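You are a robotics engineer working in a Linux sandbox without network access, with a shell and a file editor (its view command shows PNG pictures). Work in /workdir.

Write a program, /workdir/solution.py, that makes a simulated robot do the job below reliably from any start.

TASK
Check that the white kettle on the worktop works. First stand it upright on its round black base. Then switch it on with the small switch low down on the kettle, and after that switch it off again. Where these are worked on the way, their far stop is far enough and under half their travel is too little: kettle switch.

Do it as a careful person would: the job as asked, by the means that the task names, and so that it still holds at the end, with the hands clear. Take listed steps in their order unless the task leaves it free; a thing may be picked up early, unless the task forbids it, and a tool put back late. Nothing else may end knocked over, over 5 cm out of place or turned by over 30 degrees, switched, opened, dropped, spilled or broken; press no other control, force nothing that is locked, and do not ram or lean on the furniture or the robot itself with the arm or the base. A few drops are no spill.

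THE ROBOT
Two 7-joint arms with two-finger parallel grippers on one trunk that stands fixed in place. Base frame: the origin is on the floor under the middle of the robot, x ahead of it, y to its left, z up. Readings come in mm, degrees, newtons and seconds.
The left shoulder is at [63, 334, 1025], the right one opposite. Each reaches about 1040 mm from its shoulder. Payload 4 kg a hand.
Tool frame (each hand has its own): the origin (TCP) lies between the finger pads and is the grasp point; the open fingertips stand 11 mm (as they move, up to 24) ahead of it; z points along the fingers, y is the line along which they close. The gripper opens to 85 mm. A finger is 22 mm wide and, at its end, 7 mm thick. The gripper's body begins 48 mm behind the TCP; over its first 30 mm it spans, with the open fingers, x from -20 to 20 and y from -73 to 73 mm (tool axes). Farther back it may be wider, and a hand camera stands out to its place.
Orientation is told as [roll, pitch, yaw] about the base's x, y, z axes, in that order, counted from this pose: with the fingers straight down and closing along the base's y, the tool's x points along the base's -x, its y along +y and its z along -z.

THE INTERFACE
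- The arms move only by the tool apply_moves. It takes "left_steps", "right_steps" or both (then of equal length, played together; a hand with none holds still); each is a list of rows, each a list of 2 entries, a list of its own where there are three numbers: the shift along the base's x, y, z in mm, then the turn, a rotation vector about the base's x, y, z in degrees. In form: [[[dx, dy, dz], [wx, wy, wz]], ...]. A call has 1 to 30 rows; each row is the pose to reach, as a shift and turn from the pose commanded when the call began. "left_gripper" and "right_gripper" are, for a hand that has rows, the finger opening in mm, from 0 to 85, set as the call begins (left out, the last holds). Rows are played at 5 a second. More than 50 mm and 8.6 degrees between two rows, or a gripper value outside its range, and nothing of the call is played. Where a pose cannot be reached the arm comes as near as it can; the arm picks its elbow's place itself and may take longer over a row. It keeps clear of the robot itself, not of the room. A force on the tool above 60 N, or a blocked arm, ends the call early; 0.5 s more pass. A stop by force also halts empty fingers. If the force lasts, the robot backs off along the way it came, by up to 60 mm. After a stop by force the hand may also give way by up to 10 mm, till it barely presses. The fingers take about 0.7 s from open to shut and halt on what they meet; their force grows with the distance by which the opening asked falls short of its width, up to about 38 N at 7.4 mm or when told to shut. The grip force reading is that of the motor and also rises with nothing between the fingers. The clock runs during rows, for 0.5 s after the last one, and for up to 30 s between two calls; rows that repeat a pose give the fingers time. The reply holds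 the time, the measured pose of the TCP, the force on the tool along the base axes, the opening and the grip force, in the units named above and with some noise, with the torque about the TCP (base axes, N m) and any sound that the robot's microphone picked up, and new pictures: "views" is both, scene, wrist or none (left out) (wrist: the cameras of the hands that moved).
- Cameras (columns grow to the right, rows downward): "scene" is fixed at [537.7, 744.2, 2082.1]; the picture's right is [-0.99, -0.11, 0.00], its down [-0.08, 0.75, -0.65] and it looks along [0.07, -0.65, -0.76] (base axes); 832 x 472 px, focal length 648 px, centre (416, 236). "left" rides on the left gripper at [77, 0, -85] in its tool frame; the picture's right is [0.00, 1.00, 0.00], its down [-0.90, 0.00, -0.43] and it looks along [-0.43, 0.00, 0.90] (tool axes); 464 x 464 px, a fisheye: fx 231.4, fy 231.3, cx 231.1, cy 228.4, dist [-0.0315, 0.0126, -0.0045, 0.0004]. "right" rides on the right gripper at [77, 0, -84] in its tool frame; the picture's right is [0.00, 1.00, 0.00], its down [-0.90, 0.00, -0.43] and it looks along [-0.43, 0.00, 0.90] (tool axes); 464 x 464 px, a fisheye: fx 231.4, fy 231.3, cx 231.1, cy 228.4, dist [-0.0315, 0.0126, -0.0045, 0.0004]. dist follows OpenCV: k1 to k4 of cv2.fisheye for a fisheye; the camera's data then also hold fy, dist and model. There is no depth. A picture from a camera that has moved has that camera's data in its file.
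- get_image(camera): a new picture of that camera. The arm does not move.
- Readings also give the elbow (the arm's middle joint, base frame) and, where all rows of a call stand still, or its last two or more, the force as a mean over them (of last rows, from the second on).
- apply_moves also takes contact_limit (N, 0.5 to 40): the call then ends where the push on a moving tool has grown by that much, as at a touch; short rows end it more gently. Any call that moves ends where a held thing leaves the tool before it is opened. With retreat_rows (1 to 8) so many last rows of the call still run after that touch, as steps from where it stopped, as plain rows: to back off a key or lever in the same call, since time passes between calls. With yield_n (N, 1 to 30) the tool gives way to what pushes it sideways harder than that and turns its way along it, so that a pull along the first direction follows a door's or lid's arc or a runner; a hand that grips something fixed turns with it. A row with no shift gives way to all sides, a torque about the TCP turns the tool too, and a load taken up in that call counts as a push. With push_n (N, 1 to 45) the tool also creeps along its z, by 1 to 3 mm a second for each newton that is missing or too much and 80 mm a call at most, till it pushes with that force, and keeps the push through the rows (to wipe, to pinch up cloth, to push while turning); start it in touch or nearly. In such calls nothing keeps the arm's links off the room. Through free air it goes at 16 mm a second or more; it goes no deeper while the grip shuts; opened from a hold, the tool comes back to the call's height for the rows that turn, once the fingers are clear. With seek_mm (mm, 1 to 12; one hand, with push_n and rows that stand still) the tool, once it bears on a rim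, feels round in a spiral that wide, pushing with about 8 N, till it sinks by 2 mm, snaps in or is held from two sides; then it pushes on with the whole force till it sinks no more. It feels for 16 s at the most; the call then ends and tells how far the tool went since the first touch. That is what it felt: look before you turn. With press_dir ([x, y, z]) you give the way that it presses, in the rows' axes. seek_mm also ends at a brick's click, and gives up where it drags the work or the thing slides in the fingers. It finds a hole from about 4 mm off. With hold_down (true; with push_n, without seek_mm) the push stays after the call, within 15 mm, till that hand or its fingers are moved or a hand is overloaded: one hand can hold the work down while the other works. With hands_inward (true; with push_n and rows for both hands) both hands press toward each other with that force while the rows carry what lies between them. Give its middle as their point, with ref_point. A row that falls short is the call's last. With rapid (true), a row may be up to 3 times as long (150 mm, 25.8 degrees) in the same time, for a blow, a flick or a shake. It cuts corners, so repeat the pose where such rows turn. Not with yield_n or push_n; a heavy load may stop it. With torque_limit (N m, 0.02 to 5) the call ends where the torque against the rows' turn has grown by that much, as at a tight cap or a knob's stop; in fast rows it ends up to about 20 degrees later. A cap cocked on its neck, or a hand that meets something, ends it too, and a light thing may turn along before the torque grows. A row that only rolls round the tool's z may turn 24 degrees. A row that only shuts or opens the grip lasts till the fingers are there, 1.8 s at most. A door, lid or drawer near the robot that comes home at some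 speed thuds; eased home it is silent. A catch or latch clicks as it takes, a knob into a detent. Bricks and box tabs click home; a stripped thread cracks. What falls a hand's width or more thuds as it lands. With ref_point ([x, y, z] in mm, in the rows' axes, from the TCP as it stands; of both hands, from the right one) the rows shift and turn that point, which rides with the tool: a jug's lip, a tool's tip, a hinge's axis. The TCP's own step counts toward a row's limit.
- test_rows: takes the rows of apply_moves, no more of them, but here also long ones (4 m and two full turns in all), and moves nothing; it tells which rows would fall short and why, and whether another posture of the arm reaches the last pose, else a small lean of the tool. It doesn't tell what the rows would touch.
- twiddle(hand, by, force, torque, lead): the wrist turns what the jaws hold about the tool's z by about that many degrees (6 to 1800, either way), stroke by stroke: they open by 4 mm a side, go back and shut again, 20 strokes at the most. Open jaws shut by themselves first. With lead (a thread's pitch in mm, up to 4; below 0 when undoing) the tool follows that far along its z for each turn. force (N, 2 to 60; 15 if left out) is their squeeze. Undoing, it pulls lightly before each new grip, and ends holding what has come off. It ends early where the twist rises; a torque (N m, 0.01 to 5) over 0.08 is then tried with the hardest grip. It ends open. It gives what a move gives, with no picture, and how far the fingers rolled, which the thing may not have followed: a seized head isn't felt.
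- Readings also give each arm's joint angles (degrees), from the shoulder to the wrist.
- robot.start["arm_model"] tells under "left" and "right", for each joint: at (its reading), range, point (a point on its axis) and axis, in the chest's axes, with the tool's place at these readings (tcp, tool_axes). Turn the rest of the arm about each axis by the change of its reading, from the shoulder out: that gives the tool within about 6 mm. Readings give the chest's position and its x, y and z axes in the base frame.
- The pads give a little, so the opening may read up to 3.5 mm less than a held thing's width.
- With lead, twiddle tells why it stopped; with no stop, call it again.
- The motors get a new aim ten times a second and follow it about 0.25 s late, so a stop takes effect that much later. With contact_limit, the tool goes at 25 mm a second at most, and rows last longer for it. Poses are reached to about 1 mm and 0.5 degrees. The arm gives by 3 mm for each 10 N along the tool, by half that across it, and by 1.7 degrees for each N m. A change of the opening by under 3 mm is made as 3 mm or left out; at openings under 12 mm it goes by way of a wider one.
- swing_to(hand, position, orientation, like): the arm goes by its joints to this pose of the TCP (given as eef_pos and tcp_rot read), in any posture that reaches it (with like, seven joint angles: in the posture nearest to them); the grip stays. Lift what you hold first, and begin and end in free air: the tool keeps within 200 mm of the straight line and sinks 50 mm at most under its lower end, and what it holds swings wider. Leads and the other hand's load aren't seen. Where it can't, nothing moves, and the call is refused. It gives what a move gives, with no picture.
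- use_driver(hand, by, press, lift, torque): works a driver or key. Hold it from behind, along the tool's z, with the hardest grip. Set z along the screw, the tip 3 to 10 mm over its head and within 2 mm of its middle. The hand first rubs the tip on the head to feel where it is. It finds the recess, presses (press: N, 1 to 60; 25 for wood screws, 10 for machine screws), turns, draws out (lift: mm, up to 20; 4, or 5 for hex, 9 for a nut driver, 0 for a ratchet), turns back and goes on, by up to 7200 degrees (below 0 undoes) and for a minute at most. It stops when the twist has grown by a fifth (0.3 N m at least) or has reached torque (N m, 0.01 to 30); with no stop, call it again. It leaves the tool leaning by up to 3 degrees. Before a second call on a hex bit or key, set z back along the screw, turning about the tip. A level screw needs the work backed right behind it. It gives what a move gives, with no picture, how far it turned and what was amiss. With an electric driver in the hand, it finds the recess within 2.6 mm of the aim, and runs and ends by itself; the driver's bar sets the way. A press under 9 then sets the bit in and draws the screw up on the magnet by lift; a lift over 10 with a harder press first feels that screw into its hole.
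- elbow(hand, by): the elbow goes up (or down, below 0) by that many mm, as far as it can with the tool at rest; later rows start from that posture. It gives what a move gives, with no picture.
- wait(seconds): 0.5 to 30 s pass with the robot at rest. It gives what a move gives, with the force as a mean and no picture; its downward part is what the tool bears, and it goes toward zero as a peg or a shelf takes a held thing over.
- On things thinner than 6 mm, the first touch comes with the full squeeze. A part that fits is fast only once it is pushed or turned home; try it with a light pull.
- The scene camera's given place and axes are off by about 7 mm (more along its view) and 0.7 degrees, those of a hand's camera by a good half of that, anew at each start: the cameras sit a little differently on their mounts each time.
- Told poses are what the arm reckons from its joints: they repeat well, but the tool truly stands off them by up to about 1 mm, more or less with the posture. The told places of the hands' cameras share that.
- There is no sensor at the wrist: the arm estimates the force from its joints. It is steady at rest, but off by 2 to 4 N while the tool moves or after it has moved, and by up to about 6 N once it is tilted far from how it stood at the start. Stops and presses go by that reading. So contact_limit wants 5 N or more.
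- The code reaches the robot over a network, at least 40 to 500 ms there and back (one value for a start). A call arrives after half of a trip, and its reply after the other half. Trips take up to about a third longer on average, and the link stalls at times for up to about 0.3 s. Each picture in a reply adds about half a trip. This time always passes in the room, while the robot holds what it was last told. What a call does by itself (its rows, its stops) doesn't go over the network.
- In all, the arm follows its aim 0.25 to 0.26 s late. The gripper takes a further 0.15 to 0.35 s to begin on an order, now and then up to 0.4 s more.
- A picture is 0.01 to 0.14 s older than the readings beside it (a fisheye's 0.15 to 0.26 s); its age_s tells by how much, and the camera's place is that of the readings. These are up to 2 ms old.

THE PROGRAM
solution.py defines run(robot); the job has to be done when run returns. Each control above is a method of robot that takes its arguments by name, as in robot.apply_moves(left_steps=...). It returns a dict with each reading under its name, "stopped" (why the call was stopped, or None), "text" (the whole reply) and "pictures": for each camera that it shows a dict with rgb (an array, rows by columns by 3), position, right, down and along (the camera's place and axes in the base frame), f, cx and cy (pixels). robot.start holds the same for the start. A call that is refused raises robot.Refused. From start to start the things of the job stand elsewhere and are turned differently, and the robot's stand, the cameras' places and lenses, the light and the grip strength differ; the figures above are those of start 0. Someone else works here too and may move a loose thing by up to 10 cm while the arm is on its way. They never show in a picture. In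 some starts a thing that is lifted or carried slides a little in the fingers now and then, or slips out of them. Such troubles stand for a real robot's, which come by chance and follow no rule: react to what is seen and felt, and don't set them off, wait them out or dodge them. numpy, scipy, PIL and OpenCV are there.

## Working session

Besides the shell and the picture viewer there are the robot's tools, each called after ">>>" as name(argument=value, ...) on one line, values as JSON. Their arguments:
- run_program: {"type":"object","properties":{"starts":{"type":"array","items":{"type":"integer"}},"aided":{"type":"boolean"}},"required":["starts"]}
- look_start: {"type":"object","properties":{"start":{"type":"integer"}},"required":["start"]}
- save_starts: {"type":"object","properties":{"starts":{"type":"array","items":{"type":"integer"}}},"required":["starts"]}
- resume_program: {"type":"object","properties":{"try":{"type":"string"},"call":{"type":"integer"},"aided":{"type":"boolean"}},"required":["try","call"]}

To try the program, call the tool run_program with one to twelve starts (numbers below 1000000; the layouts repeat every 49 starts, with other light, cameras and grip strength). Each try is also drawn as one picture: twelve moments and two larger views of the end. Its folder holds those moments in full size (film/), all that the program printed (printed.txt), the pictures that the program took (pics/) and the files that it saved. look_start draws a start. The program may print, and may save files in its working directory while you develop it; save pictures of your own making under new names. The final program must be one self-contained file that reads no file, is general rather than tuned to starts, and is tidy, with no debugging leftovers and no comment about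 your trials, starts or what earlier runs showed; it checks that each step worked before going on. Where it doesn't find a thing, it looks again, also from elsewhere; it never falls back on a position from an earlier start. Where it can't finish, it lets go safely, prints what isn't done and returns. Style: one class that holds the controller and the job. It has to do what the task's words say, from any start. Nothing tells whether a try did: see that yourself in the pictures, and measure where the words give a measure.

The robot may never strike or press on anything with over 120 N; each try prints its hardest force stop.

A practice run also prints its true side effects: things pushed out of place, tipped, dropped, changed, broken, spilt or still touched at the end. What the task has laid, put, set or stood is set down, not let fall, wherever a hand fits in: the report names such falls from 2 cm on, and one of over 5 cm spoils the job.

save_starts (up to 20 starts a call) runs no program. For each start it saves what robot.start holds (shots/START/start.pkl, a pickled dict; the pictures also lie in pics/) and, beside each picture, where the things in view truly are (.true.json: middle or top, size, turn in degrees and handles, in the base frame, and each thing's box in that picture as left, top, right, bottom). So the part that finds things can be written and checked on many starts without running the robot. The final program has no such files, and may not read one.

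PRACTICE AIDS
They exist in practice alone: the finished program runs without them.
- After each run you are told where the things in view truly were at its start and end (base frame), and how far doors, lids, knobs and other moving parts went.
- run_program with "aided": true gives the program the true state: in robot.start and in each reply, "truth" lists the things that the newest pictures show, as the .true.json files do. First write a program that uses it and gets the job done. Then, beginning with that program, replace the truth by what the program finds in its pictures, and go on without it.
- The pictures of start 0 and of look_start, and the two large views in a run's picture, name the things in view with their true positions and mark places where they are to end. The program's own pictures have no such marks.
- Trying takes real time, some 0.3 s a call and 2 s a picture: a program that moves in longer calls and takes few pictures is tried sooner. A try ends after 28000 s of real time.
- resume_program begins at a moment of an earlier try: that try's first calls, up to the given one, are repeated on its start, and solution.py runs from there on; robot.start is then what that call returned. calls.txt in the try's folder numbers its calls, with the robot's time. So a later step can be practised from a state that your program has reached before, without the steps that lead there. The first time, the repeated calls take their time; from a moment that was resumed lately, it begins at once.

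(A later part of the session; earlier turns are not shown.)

>>> run_program(starts=[429685,640206,674098,271320,627956,219168,594069,928353,771127,686619,37382,553215])

```text
start 429685: the program ran to its end; ended at 152 s after 95 calls; force stops 0; side effects: none; picture: runs/051_start429685/film.png
truly, at the start (base frame, mm): kettle middle [747.0, -20.0, 1008.0], turned 171.0 degrees; kettle base top [877.0, 229.0, 927.0], turned 140.0 degrees; kettle switch middle [738.0, 79.0, 932.0], turned to -0.0 degrees (shut 0.0, open 14.0); mug middle [593.0, 254.0, 957.0], turned 162.0 degrees; toaster browning dial middle [702.0, -263.0, 948.0], turned to 100.0 degrees (shut 0.0, open 250.0); kettle lid middle [775.0, -25.0, 1109.0], turned to -0.0 degrees (shut 0.0, open 82.0)
truly, at the end (base frame, mm): kettle middle [845.0, 222.0, 1024.0], turned -168.0 degrees; kettle switch middle [802.0, 311.0, 948.0], turned to 0.0 degrees (shut 0.0, open 14.0); kettle lid middle [873.0, 227.0, 1125.0], turned to -0.0 degrees (shut 0.0, open 82.0); mug middle [593.0, 254.0, 957.0], turned 162.0 degrees; toaster browning dial middle [702.0, -263.0, 948.0], turned to 100.0 degrees (shut 0.0, open 250.0); kettle base middle [877.0, 229.0, 921.0], turned -130.0 degrees; toaster lever middle [810.0, -230.0, 1036.0], slid to -0.0 (shut 0.0, open 76.0)
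truly, parts that move: kettle switch turns from 0 (shut) to 14 (open) degrees: -0 at the start, -0 to 14 on the way, 0 at the end; toaster browning dial turns from 0 (shut) to 250 (open) degrees: 100 at the start, 100 to 100 on the way, 100 at the end; kettle lid turns from 0 (shut) to 82 (open) degrees: -0 at the start, -0 to -0 on the way, -0 at the end; toaster lever slides from 0 (shut) to 76 (open) mm: -0 at the start, -0 to -0 on the way, -0 at the end; top pantry unit drawer slides from 0 (shut) to 475 (open) mm: 0 at the start, 0 to 0 on the way, 0 at the end; toaster cancel button slides from 0 (shut) to 2 (open) mm: -0 at the start, -0 to -0 on the way, -0 at the end; tap lever turns from 0 (shut) to 40 (open) degrees: -0 at the start, -0 to -0 on the way, -0 at the end
The kettle stands on its base and has been switched on and off.

start 640206: the program ran to its end; ended at 333 s after 179 calls; force stops 0; side effects: none; picture: runs/051_start640206/film.png
truly, at the start (base frame, mm): kettle middle [730.0, -139.0, 1008.0], turned 2.0 degrees; kettle base top [898.0, 51.0, 927.0], turned -49.0 degrees; kettle switch middle [757.0, -235.0, 932.0], turned to -0.0 degrees (shut 0.0, open 14.0); kettle lid middle [702.0, -139.0, 1109.0], turned to -0.0 degrees (shut 0.0, open 82.0); mug middle [657.0, 152.0, 957.0], turned 156.0 degrees; toaster browning dial middle [715.0, -372.0, 948.0], turned to 100.0 degrees (shut 0.0, open 250.0)
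truly, at the end (base frame, mm): kettle middle [865.0, 52.0, 1027.0], turned 177.0 degrees; kettle switch middle [850.0, 152.0, 954.0], turned to 0.0 degrees (shut 0.0, open 14.0); kettle lid middle [889.0, 46.0, 1128.0], turned to -0.0 degrees (shut 0.0, open 82.0); mug middle [657.0, 152.0, 957.0], turned 156.0 degrees; kettle base middle [901.0, 51.0, 921.0], turned 41.0 degrees; toaster browning dial middle [715.0, -372.0, 948.0], turned to 100.0 degrees (shut 0.0, open 250.0); toaster lever middle [826.0, -350.0, 1036.0], slid to -0.0 (shut 0.0, open 76.0); kettle base cord middle [1002.0, 3.0, 957.0]
truly, parts that move: kettle switch turns from 0 (shut) to 14 (open) degrees: -0 at the start, -0 to 14 on the way, 0 at the end; kettle lid turns from 0 (shut) to 82 (open) degrees: -0 at the start, -0 to -0 on the way, -0 at the end; toaster browning dial turns from 0 (shut) to 250 (open) degrees: 100 at the start, 100 to 100 on the way, 100 at the end; toaster lever slides from 0 (shut) to 76 (open) mm: -0 at the start, -0 to -0 on the way, -0 at the end; top pantry unit drawer slides from 0 (shut) to 475 (open) mm: 0 at the start, 0 to 0 on the way, 0 at the end; toaster cancel button slides from 0 (shut) to 2 (open) mm: -0 at the start, -0 to -0 on the way, -0 at the end
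Setback: the kettle has slid in the fingers
The kettle stands on its base and has been switched on and off.

start 674098: the program ran to its end; ended at 295 s after 173 calls; force stops 0; side effects: none; picture: runs/051_start674098/film.png
truly, at the start (base frame, mm): kettle middle [641.0, -55.0, 1008.0], turned -80.0 degrees; kettle base top [956.0, 131.0, 930.0], turned -166.0 degrees; kettle switch middle [550.0, -96.0, 932.0], turned to -0.0 degrees (shut 0.0, open 14.0); kettle lid middle [637.0, -28.0, 1109.0], turned to -0.0 degrees (shut 0.0, open 82.0); mug middle [598.0, 207.0, 957.0], turned 164.0 degrees
truly, at the end (base frame, mm): kettle middle [926.0, 123.0, 1026.0], turned -159.0 degrees; kettle switch middle [872.0, 205.0, 948.0], turned to 0.0 degrees (shut 0.0, open 14.0); kettle lid middle [948.0, 133.0, 1128.0], turned to -0.0 degrees (shut 0.0, open 82.0); mug middle [598.0, 207.0, 957.0], turned 164.0 degrees; kettle base middle [958.0, 135.0, 925.0], turned -83.0 degrees; kettle base plug middle [1092.0, -5.0, 1080.0], turned -86.0 degrees; toaster browning dial middle [729.0, -304.0, 948.0], turned to 100.0 degrees (shut 0.0, open 250.0)
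truly, parts that move: kettle switch turns from 0 (shut) to 14 (open) degrees: -0 at the start, -0 to 14 on the way, 0 at the end; kettle lid turns from 0 (shut) to 82 (open) degrees: -0 at the start, -0 to -0 on the way, -0 at the end; toaster browning dial turns from 0 (shut) to 250 (open) degrees: 100 at the start, 100 to 100 on the way, 100 at the end; toaster lever slides from 0 (shut) to 76 (open) mm: -0 at the start, -0 to -0 on the way, -0 at the end; toaster cancel button slides from 0 (shut) to 2 (open) mm: -0 at the start, -0 to -0 on the way, -0 at the end; top pantry unit drawer slides from 0 (shut) to 475 (open) mm: 0 at the start, 0 to 0 on the way, 0 at the end; second pantry unit drawer slides from 0 (shut) to 475 (open) mm: 0 at the start, 0 to 0 on the way, 0 at the end
Setback: the kettle has slid in the fingers
The kettle stands on its base and has been switched on and off.

start 271320: the program ran to its end; ended at 472 s after 282 calls; force stops 0; side effects: none; picture: runs/051_start271320/film.png
truly, at the start (base frame, mm): kettle middle [538.0, -276.0, 1008.0], turned -75.0 degrees; kettle base top [904.0, 51.0, 916.0], turned 80.0 degrees; kettle switch middle [451.0, -324.0, 932.0], turned to -0.0 degrees (shut 0.0, open 14.0); kettle lid middle [532.0, -248.0, 1109.0], turned to -0.0 degrees (shut 0.0, open 82.0); mug middle [595.0, 142.0, 957.0], turned 158.0 degrees
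truly, at the end (base frame, mm): kettle middle [874.0, 45.0, 1031.0], turned -174.0 degrees; kettle switch middle [840.0, 138.0, 955.0], turned to 0.0 degrees (shut 0.0, open 14.0); kettle lid middle [902.0, 47.0, 1132.0], turned to -0.0 degrees (shut 0.0, open 82.0); mug middle [595.0, 142.0, 957.0], turned 158.0 degrees; toaster lever middle [776.0, -355.0, 1036.0], slid to -0.0 (shut 0.0, open 76.0); toaster browning dial middle [665.0, -381.0, 948.0], turned to 100.0 degrees (shut 0.0, open 250.0); kettle base middle [904.0, 50.0, 921.0], turned -9.0 degrees
truly, parts that move: kettle switch turns from 0 (shut) to 14 (open) degrees: -0 at the start, -0 to 14 on the way, 0 at the end; kettle lid turns from 0 (shut) to 82 (open) degrees: -0 at the start, -0 to -0 on the way, -0 at the end; toaster lever slides from 0 (shut) to 76 (open) mm: -0 at the start, -0 to -0 on the way, -0 at the end; toaster browning dial turns from 0 (shut) to 250 (open) degrees: 100 at the start, 100 to 100 on the way, 100 at the end; top pantry unit drawer slides from 0 (shut) to 475 (open) mm: 0 at the start, 0 to 0 on the way, 0 at the end; toaster cancel button slides from 0 (shut) to 2 (open) mm: -0 at the start, -0 to -0 on the way, -0 at the end; tap lever turns from 0 (shut) to 40 (open) degrees: -0 at the start, -0 to -0 on the way, -0 at the end
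Setback: the kettle has slid in the fingers
Setback: the switch does not stay on
Setback: the switch does not stay on
Setback: the switch does not stay on
Setback: the switch does not stay on
Not done: switch it on, switch it off

start 627956: the program ran to its end; ended at 212 s after 124 calls; force stops 0; side effects: none; picture: runs/051_start627956/film.png
truly, at the start (base frame, mm): kettle middle [730.0, -139.0, 1008.0], turned 2.0 degrees; kettle base top [898.0, 51.0, 927.0], turned -49.0 degrees; kettle switch middle [757.0, -235.0, 932.0], turned to -0.0 degrees (shut 0.0, open 14.0); mug middle [657.0, 152.0, 957.0], turned 156.0 degrees; kettle lid middle [702.0, -139.0, 1109.0], turned to -0.0 degrees (shut 0.0, open 82.0)
truly, at the end (base frame, mm): kettle middle [865.0, 52.0, 1027.0], turned 174.0 degrees; kettle switch middle [853.0, 153.0, 954.0], turned to 0.0 degrees (shut 0.0, open 14.0); kettle lid middle [889.0, 45.0, 1128.0], turned to -0.0 degrees (shut 0.0, open 82.0); mug middle [657.0, 152.0, 957.0], turned 156.0 degrees; kettle base middle [901.0, 51.0, 921.0], turned 40.0 degrees; toaster cancel button middle [722.0, -313.0, 948.0], slid to -0.0 (shut 0.0, open 2.0); toaster browning dial middle [715.0, -372.0, 948.0], turned to 100.0 degrees (shut 0.0, open 250.0); toaster lever middle [826.0, -350.0, 1036.0], slid to -0.0 (shut 0.0, open 76.0); kettle base cord middle [1003.0, 2.0, 957.0]
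truly, parts that move: kettle switch turns from 0 (shut) to 14 (open) degrees: -0 at the start, -0 to 14 on the way, 0 at the end; kettle lid turns from 0 (shut) to 82 (open) degrees: -0 at the start, -0 to -0 on the way, -0 at the end; toaster cancel button slides from 0 (shut) to 2 (open) mm: -0 at the start, -0 to -0 on the way, -0 at the end; toaster browning dial turns from 0 (shut) to 250 (open) degrees: 100 at the start, 100 to 100 on the way, 100 at the end; toaster lever slides from 0 (shut) to 76 (open) mm: -0 at the start, -0 to -0 on the way, -0 at the end; top pantry unit drawer slides from 0 (shut) to 475 (open) mm: 0 at the start, 0 to 0 on the way, 0 at the end; tap spout turns from 0 (shut) to 60 (open) degrees: 0 at the start, 0 to 0 on the way, 0 at the end; tap lever turns from 0 (shut) to 40 (open) degrees: -0 at the start, -0 to -0 on the way, -0 at the end
The kettle stands on its base and has been switched on and off.

start 219168: the program ran to its end; ended at 379 s after 193 calls; force stops 0; side effects: none; picture: runs/051_start219168/film.png
truly, at the start (base frame, mm): kettle middle [547.0, -178.0, 1008.0], turned -11.0 degrees; kettle base top [827.0, -19.0, 927.0], turned 138.0 degrees; kettle switch middle [553.0, -277.0, 932.0], turned to -0.0 degrees (shut 0.0, open 14.0); kettle lid middle [520.0, -172.0, 1109.0], turned to -0.0 degrees (shut 0.0, open 82.0); mug middle [600.0, 152.0, 957.0], turned 157.0 degrees; toaster browning dial middle [666.0, -372.0, 948.0], turned to 100.0 degrees (shut 0.0, open 250.0)
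truly, at the end (base frame, mm): kettle middle [797.0, -13.0, 1024.0], turned 168.0 degrees; kettle switch middle [794.0, 86.0, 948.0], turned to 0.0 degrees (shut 0.0, open 14.0); kettle lid middle [824.0, -20.0, 1125.0], turned to -0.0 degrees (shut 0.0, open 82.0); mug middle [600.0, 152.0, 957.0], turned 157.0 degrees; toaster lever middle [777.0, -347.0, 1036.0], slid to -0.0 (shut 0.0, open 76.0); toaster browning dial middle [666.0, -372.0, 948.0], turned to 100.0 degrees (shut 0.0, open 250.0); kettle base middle [827.0, -19.0, 921.0], turned -132.0 degrees
truly, parts that move: kettle switch turns from 0 (shut) to 14 (open) degrees: -0 at the start, -0 to 14 on the way, 0 at the end; kettle lid turns from 0 (shut) to 82 (open) degrees: -0 at the start, -0 to -0 on the way, -0 at the end; toaster browning dial turns from 0 (shut) to 250 (open) degrees: 100 at the start, 100 to 100 on the way, 100 at the end; toaster lever slides from 0 (shut) to 76 (open) mm: -0 at the start, -0 to -0 on the way, -0 at the end; top pantry unit drawer slides from 0 (shut) to 475 (open) mm: 0 at the start, 0 to 0 on the way, 0 at the end; toaster cancel button slides from 0 (shut) to 2 (open) mm: -0 at the start, -0 to -0 on the way, -0 at the end
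Setback: the kettle has slid in the fingers
Setback: the kettle has slid in the fingers
The kettle stands on its base and has been switched on and off.

start 594069: the program ran to its end; ended at 213 s after 147 calls; force stops 0; side effects: none; picture: runs/051_start594069/film.png
truly, at the start (base frame, mm): kettle middle [572.0, -39.0, 1008.0], turned -11.0 degrees; kettle base top [957.0, 167.0, 927.0], turned 104.0 degrees; kettle switch middle [578.0, -138.0, 932.0], turned to -0.0 degrees (shut 0.0, open 14.0); kettle lid middle [545.0, -33.0, 1109.0], turned to -0.0 degrees (shut 0.0, open 82.0); mug middle [586.0, 211.0, 957.0], turned 165.0 degrees
truly, at the end (base frame, mm): kettle middle [927.0, 156.0, 1024.0], turned -159.0 degrees; kettle switch middle [869.0, 237.0, 948.0], turned to 0.0 degrees (shut 0.0, open 14.0); kettle lid middle [953.0, 166.0, 1125.0], turned to -0.0 degrees (shut 0.0, open 82.0); mug middle [586.0, 211.0, 957.0], turned 165.0 degrees; kettle base middle [957.0, 167.0, 921.0], turned -166.0 degrees; toaster browning dial middle [726.0, -299.0, 948.0], turned to 100.0 degrees (shut 0.0, open 250.0); kettle base plug middle [1084.0, 6.0, 1080.0], turned -85.0 degrees; toaster lever middle [832.0, -259.0, 1036.0], slid to -0.0 (shut 0.0, open 76.0)
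truly, parts that move: kettle switch turns from 0 (shut) to 14 (open) degrees: -0 at the start, -0 to 14 on the way, 0 at the end; kettle lid turns from 0 (shut) to 82 (open) degrees: -0 at the start, -0 to -0 on the way, -0 at the end; toaster browning dial turns from 0 (shut) to 250 (open) degrees: 100 at the start, 100 to 100 on the way, 100 at the end; toaster lever slides from 0 (shut) to 76 (open) mm: -0 at the start, -0 to -0 on the way, -0 at the end; top pantry unit drawer slides from 0 (shut) to 475 (open) mm: 0 at the start, 0 to 0 on the way, 0 at the end; toaster cancel button slides from 0 (shut) to 2 (open) mm: -0 at the start, -0 to -0 on the way, -0 at the end; tap lever turns from 0 (shut) to 40 (open) degrees: -0 at the start, -0 to -0 on the way, -0 at the end
The kettle stands on its base and has been switched on and off.

start 928353: the program ran to its end; ended at 211 s after 127 calls; force stops 0; side effects: none; picture: runs/051_start928353/film.png
truly, at the start (base frame, mm): kettle middle [651.0, -105.0, 1008.0], turned 152.0 degrees; kettle base top [982.0, 141.0, 927.0], turned 122.0 degrees; kettle switch middle [674.0, -8.0, 932.0], turned to -0.0 degrees (shut 0.0, open 14.0); mug middle [612.0, 125.0, 957.0], turned 154.0 degrees; kettle lid middle [675.0, -119.0, 1109.0], turned to -0.0 degrees (shut 0.0, open 82.0); toaster cancel button middle [660.0, -342.0, 948.0], slid to -0.0 (shut 0.0, open 2.0)
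truly, at the end (base frame, mm): kettle middle [953.0, 126.0, 1024.0], turned -159.0 degrees; kettle switch middle [896.0, 207.0, 948.0], turned to 0.0 degrees (shut 0.0, open 14.0); kettle lid middle [980.0, 135.0, 1125.0], turned to -0.0 degrees (shut 0.0, open 82.0); toaster lever middle [762.0, -383.0, 1036.0], slid to -0.0 (shut 0.0, open 76.0); tap spout middle [1000.0, 576.0, 1182.0], turned to 0.0 degrees (shut 0.0, open 60.0); toaster browning dial middle [650.0, -401.0, 948.0], turned to 100.0 degrees (shut 0.0, open 250.0); mug middle [612.0, 125.0, 957.0], turned 154.0 degrees; kettle base middle [982.0, 141.0, 921.0], turned -148.0 degrees; toaster middle [793.0, -386.0, 1005.0], turned -96.0 degrees
truly, parts that move: kettle switch turns from 0 (shut) to 14 (open) degrees: -0 at the start, -0 to 14 on the way, 0 at the end; kettle lid turns from 0 (shut) to 82 (open) degrees: -0 at the start, -0 to -0 on the way, -0 at the end; toaster cancel button slides from 0 (shut) to 2 (open) mm: -0 at the start, -0 to -0 on the way, -0 at the end; toaster lever slides from 0 (shut) to 76 (open) mm: -0 at the start, -0 to -0 on the way, -0 at the end; toaster browning dial turns from 0 (shut) to 250 (open) degrees: 100 at the start, 100 to 100 on the way, 100 at the end; tap lever turns from 0 (shut) to 40 (open) degrees: -0 at the start, -0 to -0 on the way, -0 at the end; tap spout turns from 0 (shut) to 60 (open) degrees: 0 at the start, 0 to 0 on the way, 0 at the end
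The kettle stands on its base and has been switched on and off.

start 771127: the program ran to its end; ended at 228 s after 149 calls; force stops 0; side effects: none; picture: runs/051_start771127/film.png
truly, at the start (base frame, mm): kettle middle [506.0, 357.0, 1008.0], turned 51.0 degrees; kettle base top [658.0, 789.0, 927.0], turned 102.0 degrees; kettle switch middle [597.0, 315.0, 932.0], turned to -0.0 degrees (shut 0.0, open 14.0); kettle lid middle [488.0, 335.0, 1109.0], turned to -0.0 degrees (shut 0.0, open 82.0); mug middle [321.0, 574.0, 957.0], turned -154.0 degrees
truly, at the end (base frame, mm): kettle middle [644.0, 762.0, 1030.0], turned -109.0 degrees; kettle switch middle [546.0, 769.0, 953.0], turned to 0.0 degrees (shut 0.0, open 14.0); kettle lid middle [652.0, 789.0, 1131.0], turned to -0.0 degrees (shut 0.0, open 82.0); mug middle [321.0, 574.0, 957.0], turned -154.0 degrees; kettle base plug middle [831.0, 747.0, 1080.0], turned -44.0 degrees; kettle base cord middle [708.0, 765.0, 950.0]; kettle base middle [658.0, 789.0, 921.0], turned -168.0 degrees
truly, parts that move: kettle switch turns from 0 (shut) to 14 (open) degrees: -0 at the start, -0 to 14 on the way, 0 at the end; kettle lid turns from 0 (shut) to 82 (open) degrees: -0 at the start, -0 to -0 on the way, -0 at the end; toaster lever slides from 0 (shut) to 76 (open) mm: -0 at the start, -0 to -0 on the way, -0 at the end; toaster browning dial turns from 0 (shut) to 250 (open) degrees: 100 at the start, 100 to 100 on the way, 100 at the end; top pantry unit drawer slides from 0 (shut) to 475 (open) mm: 0 at the start, 0 to 0 on the way, 0 at the end; toaster cancel button slides from 0 (shut) to 2 (open) mm: -0 at the start, -0 to -0 on the way, -0 at the end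; second pantry unit drawer slides from 0 (shut) to 475 (open) mm: 0 at the start, 0 to 0 on the way, 0 at the end
The kettle stands on its base and has been switched on and off.

start 686619: the program ran to its end; ended at 233 s after 158 calls; force stops 0; side effects: none; picture: runs/051_start686619/film.png
truly, at the start (base frame, mm): kettle middle [557.0, 47.0, 1008.0], turned 29.0 degrees; kettle base top [895.0, 372.0, 927.0], turned 107.0 degrees; kettle switch middle [625.0, -26.0, 932.0], turned to -0.0 degrees (shut 0.0, open 14.0); kettle lid middle [532.0, 34.0, 1109.0], turned to -0.0 degrees (shut 0.0, open 82.0); mug middle [571.0, 245.0, 957.0], turned 161.0 degrees; toaster browning dial middle [676.0, -273.0, 948.0], turned to 100.0 degrees (shut 0.0, open 250.0)
truly, at the end (base frame, mm): kettle middle [865.0, 363.0, 1024.0], turned -172.0 degrees; kettle switch middle [829.0, 456.0, 948.0], turned to 0.0 degrees (shut 0.0, open 14.0); kettle lid middle [893.0, 366.0, 1125.0], turned to -0.0 degrees (shut 0.0, open 82.0); tap spout middle [899.0, 741.0, 1182.0], turned to 0.0 degrees (shut 0.0, open 60.0); toaster browning dial middle [676.0, -273.0, 948.0], turned to 100.0 degrees (shut 0.0, open 250.0); toaster lever middle [784.0, -240.0, 1036.0], slid to -0.0 (shut 0.0, open 76.0); kettle base middle [895.0, 372.0, 921.0], turned -163.0 degrees; tap lever middle [979.0, 683.0, 982.0], turned to -0.0 degrees (shut 0.0, open 40.0); mug middle [571.0, 245.0, 957.0], turned 161.0 degrees
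truly, parts that move: kettle switch turns from 0 (shut) to 14 (open) degrees: -0 at the start, -0 to 14 on the way, 0 at the end; kettle lid turns from 0 (shut) to 82 (open) degrees: -0 at the start, -0 to -0 on the way, -0 at the end; toaster browning dial turns from 0 (shut) to 250 (open) degrees: 100 at the start, 100 to 100 on the way, 100 at the end; toaster lever slides from 0 (shut) to 76 (open) mm: -0 at the start, -0 to -0 on the way, -0 at the end; toaster cancel button slides from 0 (shut) to 2 (open) mm: -0 at the start, -0 to -0 on the way, -0 at the end; top pantry unit drawer slides from 0 (shut) to 475 (open) mm: 0 at the start, 0 to 0 on the way, 0 at the end; tap spout turns from 0 (shut) to 60 (open) degrees: 0 at the start, 0 to 0 on the way, 0 at the end; tap lever turns from 0 (shut) to 40 (open) degrees: -0 at the start, -0 to -0 on the way, -0 at the end
The kettle stands on its base and has been switched on and off.

start 37382: the program ran to its end; ended at 244 s after 135 calls; force stops 0; side effects: none; picture: runs/051_start37382/film.png
truly, at the start (base frame, mm): kettle middle [598.0, -1.0, 1008.0], turned 6.0 degrees; kettle base top [847.0, 238.0, 927.0], turned -4.0 degrees; kettle switch middle [632.0, -95.0, 932.0], turned to -0.0 degrees (shut 0.0, open 14.0); kettle lid middle [570.0, -4.0, 1109.0], turned to -0.0 degrees (shut 0.0, open 82.0); mug middle [593.0, 297.0, 957.0], turned 166.0 degrees
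truly, at the end (base frame, mm): kettle middle [813.0, 228.0, 1028.0], turned -178.0 degrees; kettle switch middle [789.0, 329.0, 957.0], turned to 0.0 degrees (shut 0.0, open 14.0); kettle lid middle [837.0, 222.0, 1129.0], turned to -0.0 degrees (shut 0.0, open 82.0); mug middle [593.0, 297.0, 957.0], turned 166.0 degrees; kettle base middle [854.0, 236.0, 921.0], turned 86.0 degrees; kettle base cord middle [942.0, 192.0, 957.0]; toaster browning dial middle [740.0, -210.0, 948.0], turned to 100.0 degrees (shut 0.0, open 250.0)
truly, parts that move: kettle switch turns from 0 (shut) to 14 (open) degrees: -0 at the start, -0 to 14 on the way, 0 at the end; kettle lid turns from 0 (shut) to 82 (open) degrees: -0 at the start, -0 to -0 on the way, -0 at the end; toaster browning dial turns from 0 (shut) to 250 (open) degrees: 100 at the start, 100 to 100 on the way, 100 at the end; toaster lever slides from 0 (shut) to 76 (open) mm: -0 at the start, -0 to -0 on the way, -0 at the end; top pantry unit drawer slides from 0 (shut) to 475 (open) mm: 0 at the start, 0 to 0 on the way, 0 at the end; toaster cancel button slides from 0 (shut) to 2 (open) mm: -0 at the start, -0 to -0 on the way, -0 at the end; tap lever turns from 0 (shut) to 40 (open) degrees: -0 at the start, -0 to -0 on the way, -0 at the end
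The kettle stands on its base and has been switched on and off.

start 553215: the program ran to its end; ended at 212 s after 133 calls; force stops 0; side effects: none; picture: runs/051_start553215/film.png
truly, at the start (base frame, mm): kettle middle [641.0, -55.0, 1008.0], turned -80.0 degrees; kettle base top [956.0, 131.0, 930.0], turned -166.0 degrees; kettle switch middle [550.0, -96.0, 932.0], turned to -0.0 degrees (shut 0.0, open 14.0); kettle lid middle [637.0, -28.0, 1109.0], turned to -0.0 degrees (shut 0.0, open 82.0); mug middle [598.0, 207.0, 957.0], turned 164.0 degrees
truly, at the end (base frame, mm): kettle middle [928.0, 122.0, 1026.0], turned -159.0 degrees; kettle switch middle [875.0, 203.0, 948.0], turned to 0.0 degrees (shut 0.0, open 14.0); kettle lid middle [950.0, 131.0, 1128.0], turned to -0.0 degrees (shut 0.0, open 82.0); mug middle [598.0, 207.0, 957.0], turned 164.0 degrees; kettle base middle [958.0, 136.0, 925.0], turned -83.0 degrees; kettle base plug middle [1092.0, -5.0, 1080.0], turned -86.0 degrees
truly, parts that move: kettle switch turns from 0 (shut) to 14 (open) degrees: -0 at the start, -0 to 14 on the way, 0 at the end; kettle lid turns from 0 (shut) to 82 (open) degrees: -0 at the start, -0 to -0 on the way, -0 at the end; toaster browning dial turns from 0 (shut) to 250 (open) degrees: 100 at the start, 100 to 100 on the way, 100 at the end; toaster lever slides from 0 (shut) to 76 (open) mm: -0 at the start, -0 to -0 on the way, -0 at the end; toaster cancel button slides from 0 (shut) to 2 (open) mm: -0 at the start, -0 to -0 on the way, -0 at the end; top pantry unit drawer slides from 0 (shut) to 475 (open) mm: 0 at the start, 0 to 0 on the way, 0 at the end; second pantry unit drawer slides from 0 (shut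) to 475 (open) mm: 0 at the start, 0 to 0 on the way, 0 at the end
The kettle stands on its base and has been switched on and off.
```

View /workdir/runs/051_start771127/film.png

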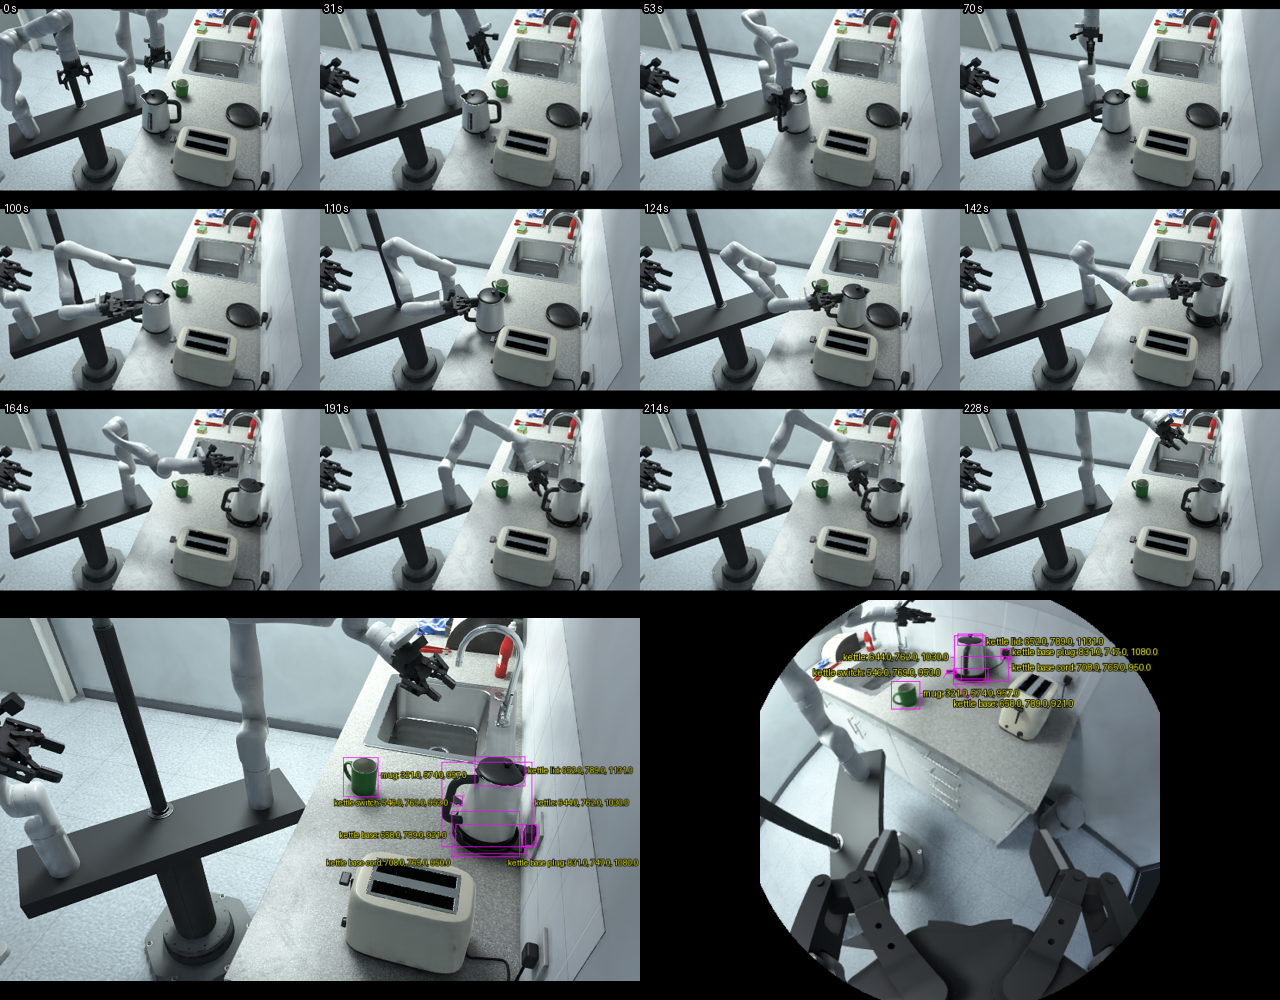

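View /workdir/runs/051_start37382/film.png

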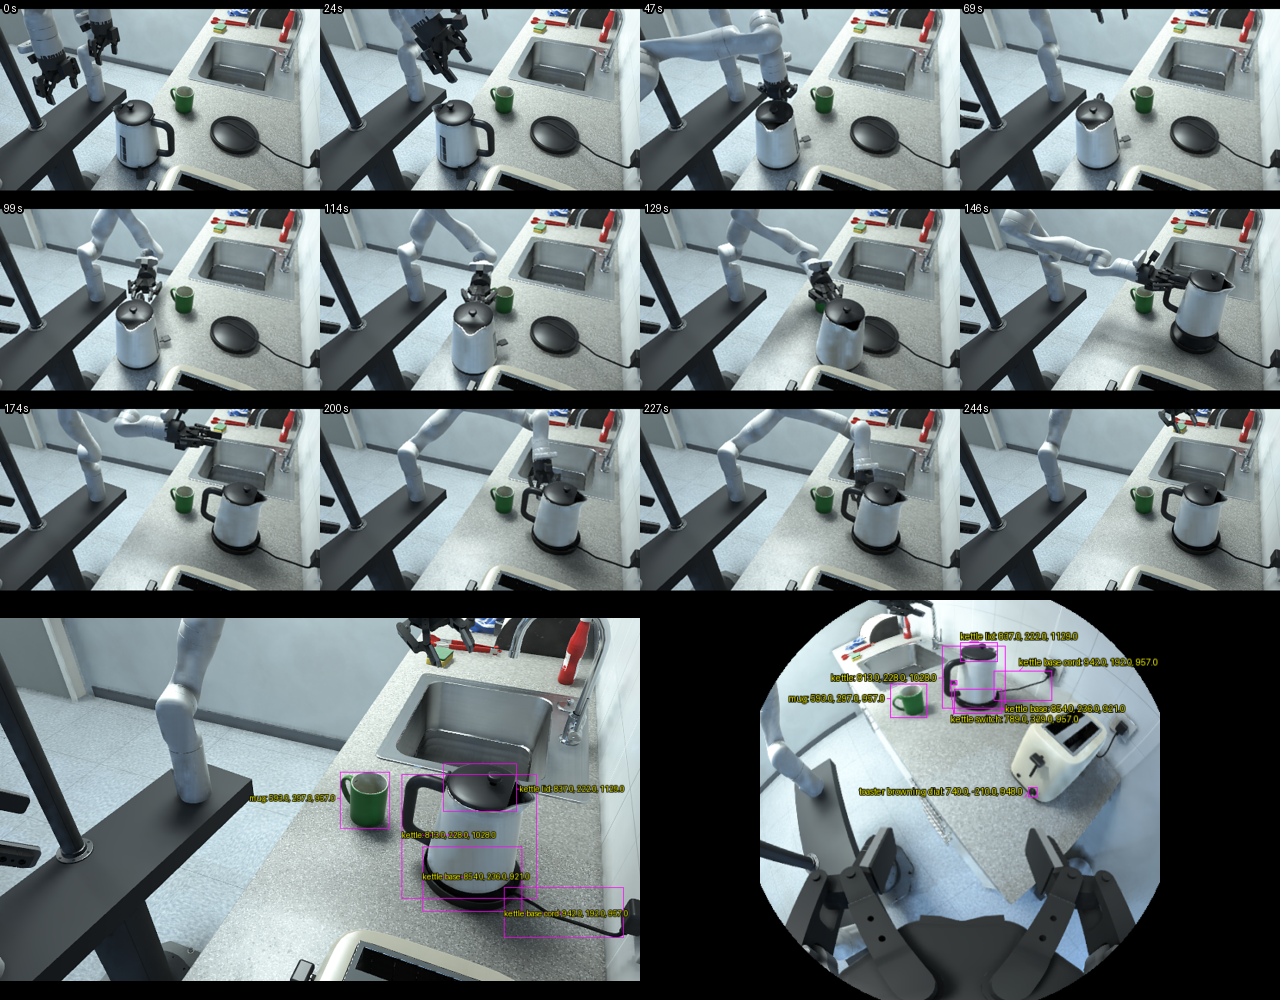

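```bash
cd /workdir && cmp solution.py runs/051_start37382/solution.py && echo same; grep -nE "open\(|pickle|truth|^class |print\(" solution.py; python3 - <<'E'
import numpy as np
# lean from the reported kettle middle, switch and lid
from scipy.spatial.transform import Rotation as R
ref=np.array([[628,-68,1008],[656,-163,932],[600,-68,1109]],float)
for n,p in {640206:[[865,52,1027],[850,152,954],[889,46,1128]],674098:[[926,123,1026],[872,205,948],[948,133,1128]],627956:[[865,52,1027],[853,153,954],[889,45,1128]],771127:[[644,762,1030],[546,769,953],[652,789,1131]],37382:[[813,228,1028],[789,329,957],[837,222,1129]],553215:[[928,122,1026],[875,203,948],[950,131,1128]]}.items():
    p=np.array(p,float); r=R.align_vectors(p-p.mean(0),ref-ref.mean(0))[0]
    print(n,np.degrees(np.arccos(r.as_matrix()[2,2])).round(1))
E
```

```text
same
1122:class KettleCheck:
1563:                    print('The kettle stands on its base and has been switched on and off.')
1567:                print('Setback:', trouble)
1572:        print('Not done:', ', '.join(self.left_to_do()))
640206 2.9
674098 2.3
627956 2.9
771127 0.9
37382 4.2
553215 2.5
```

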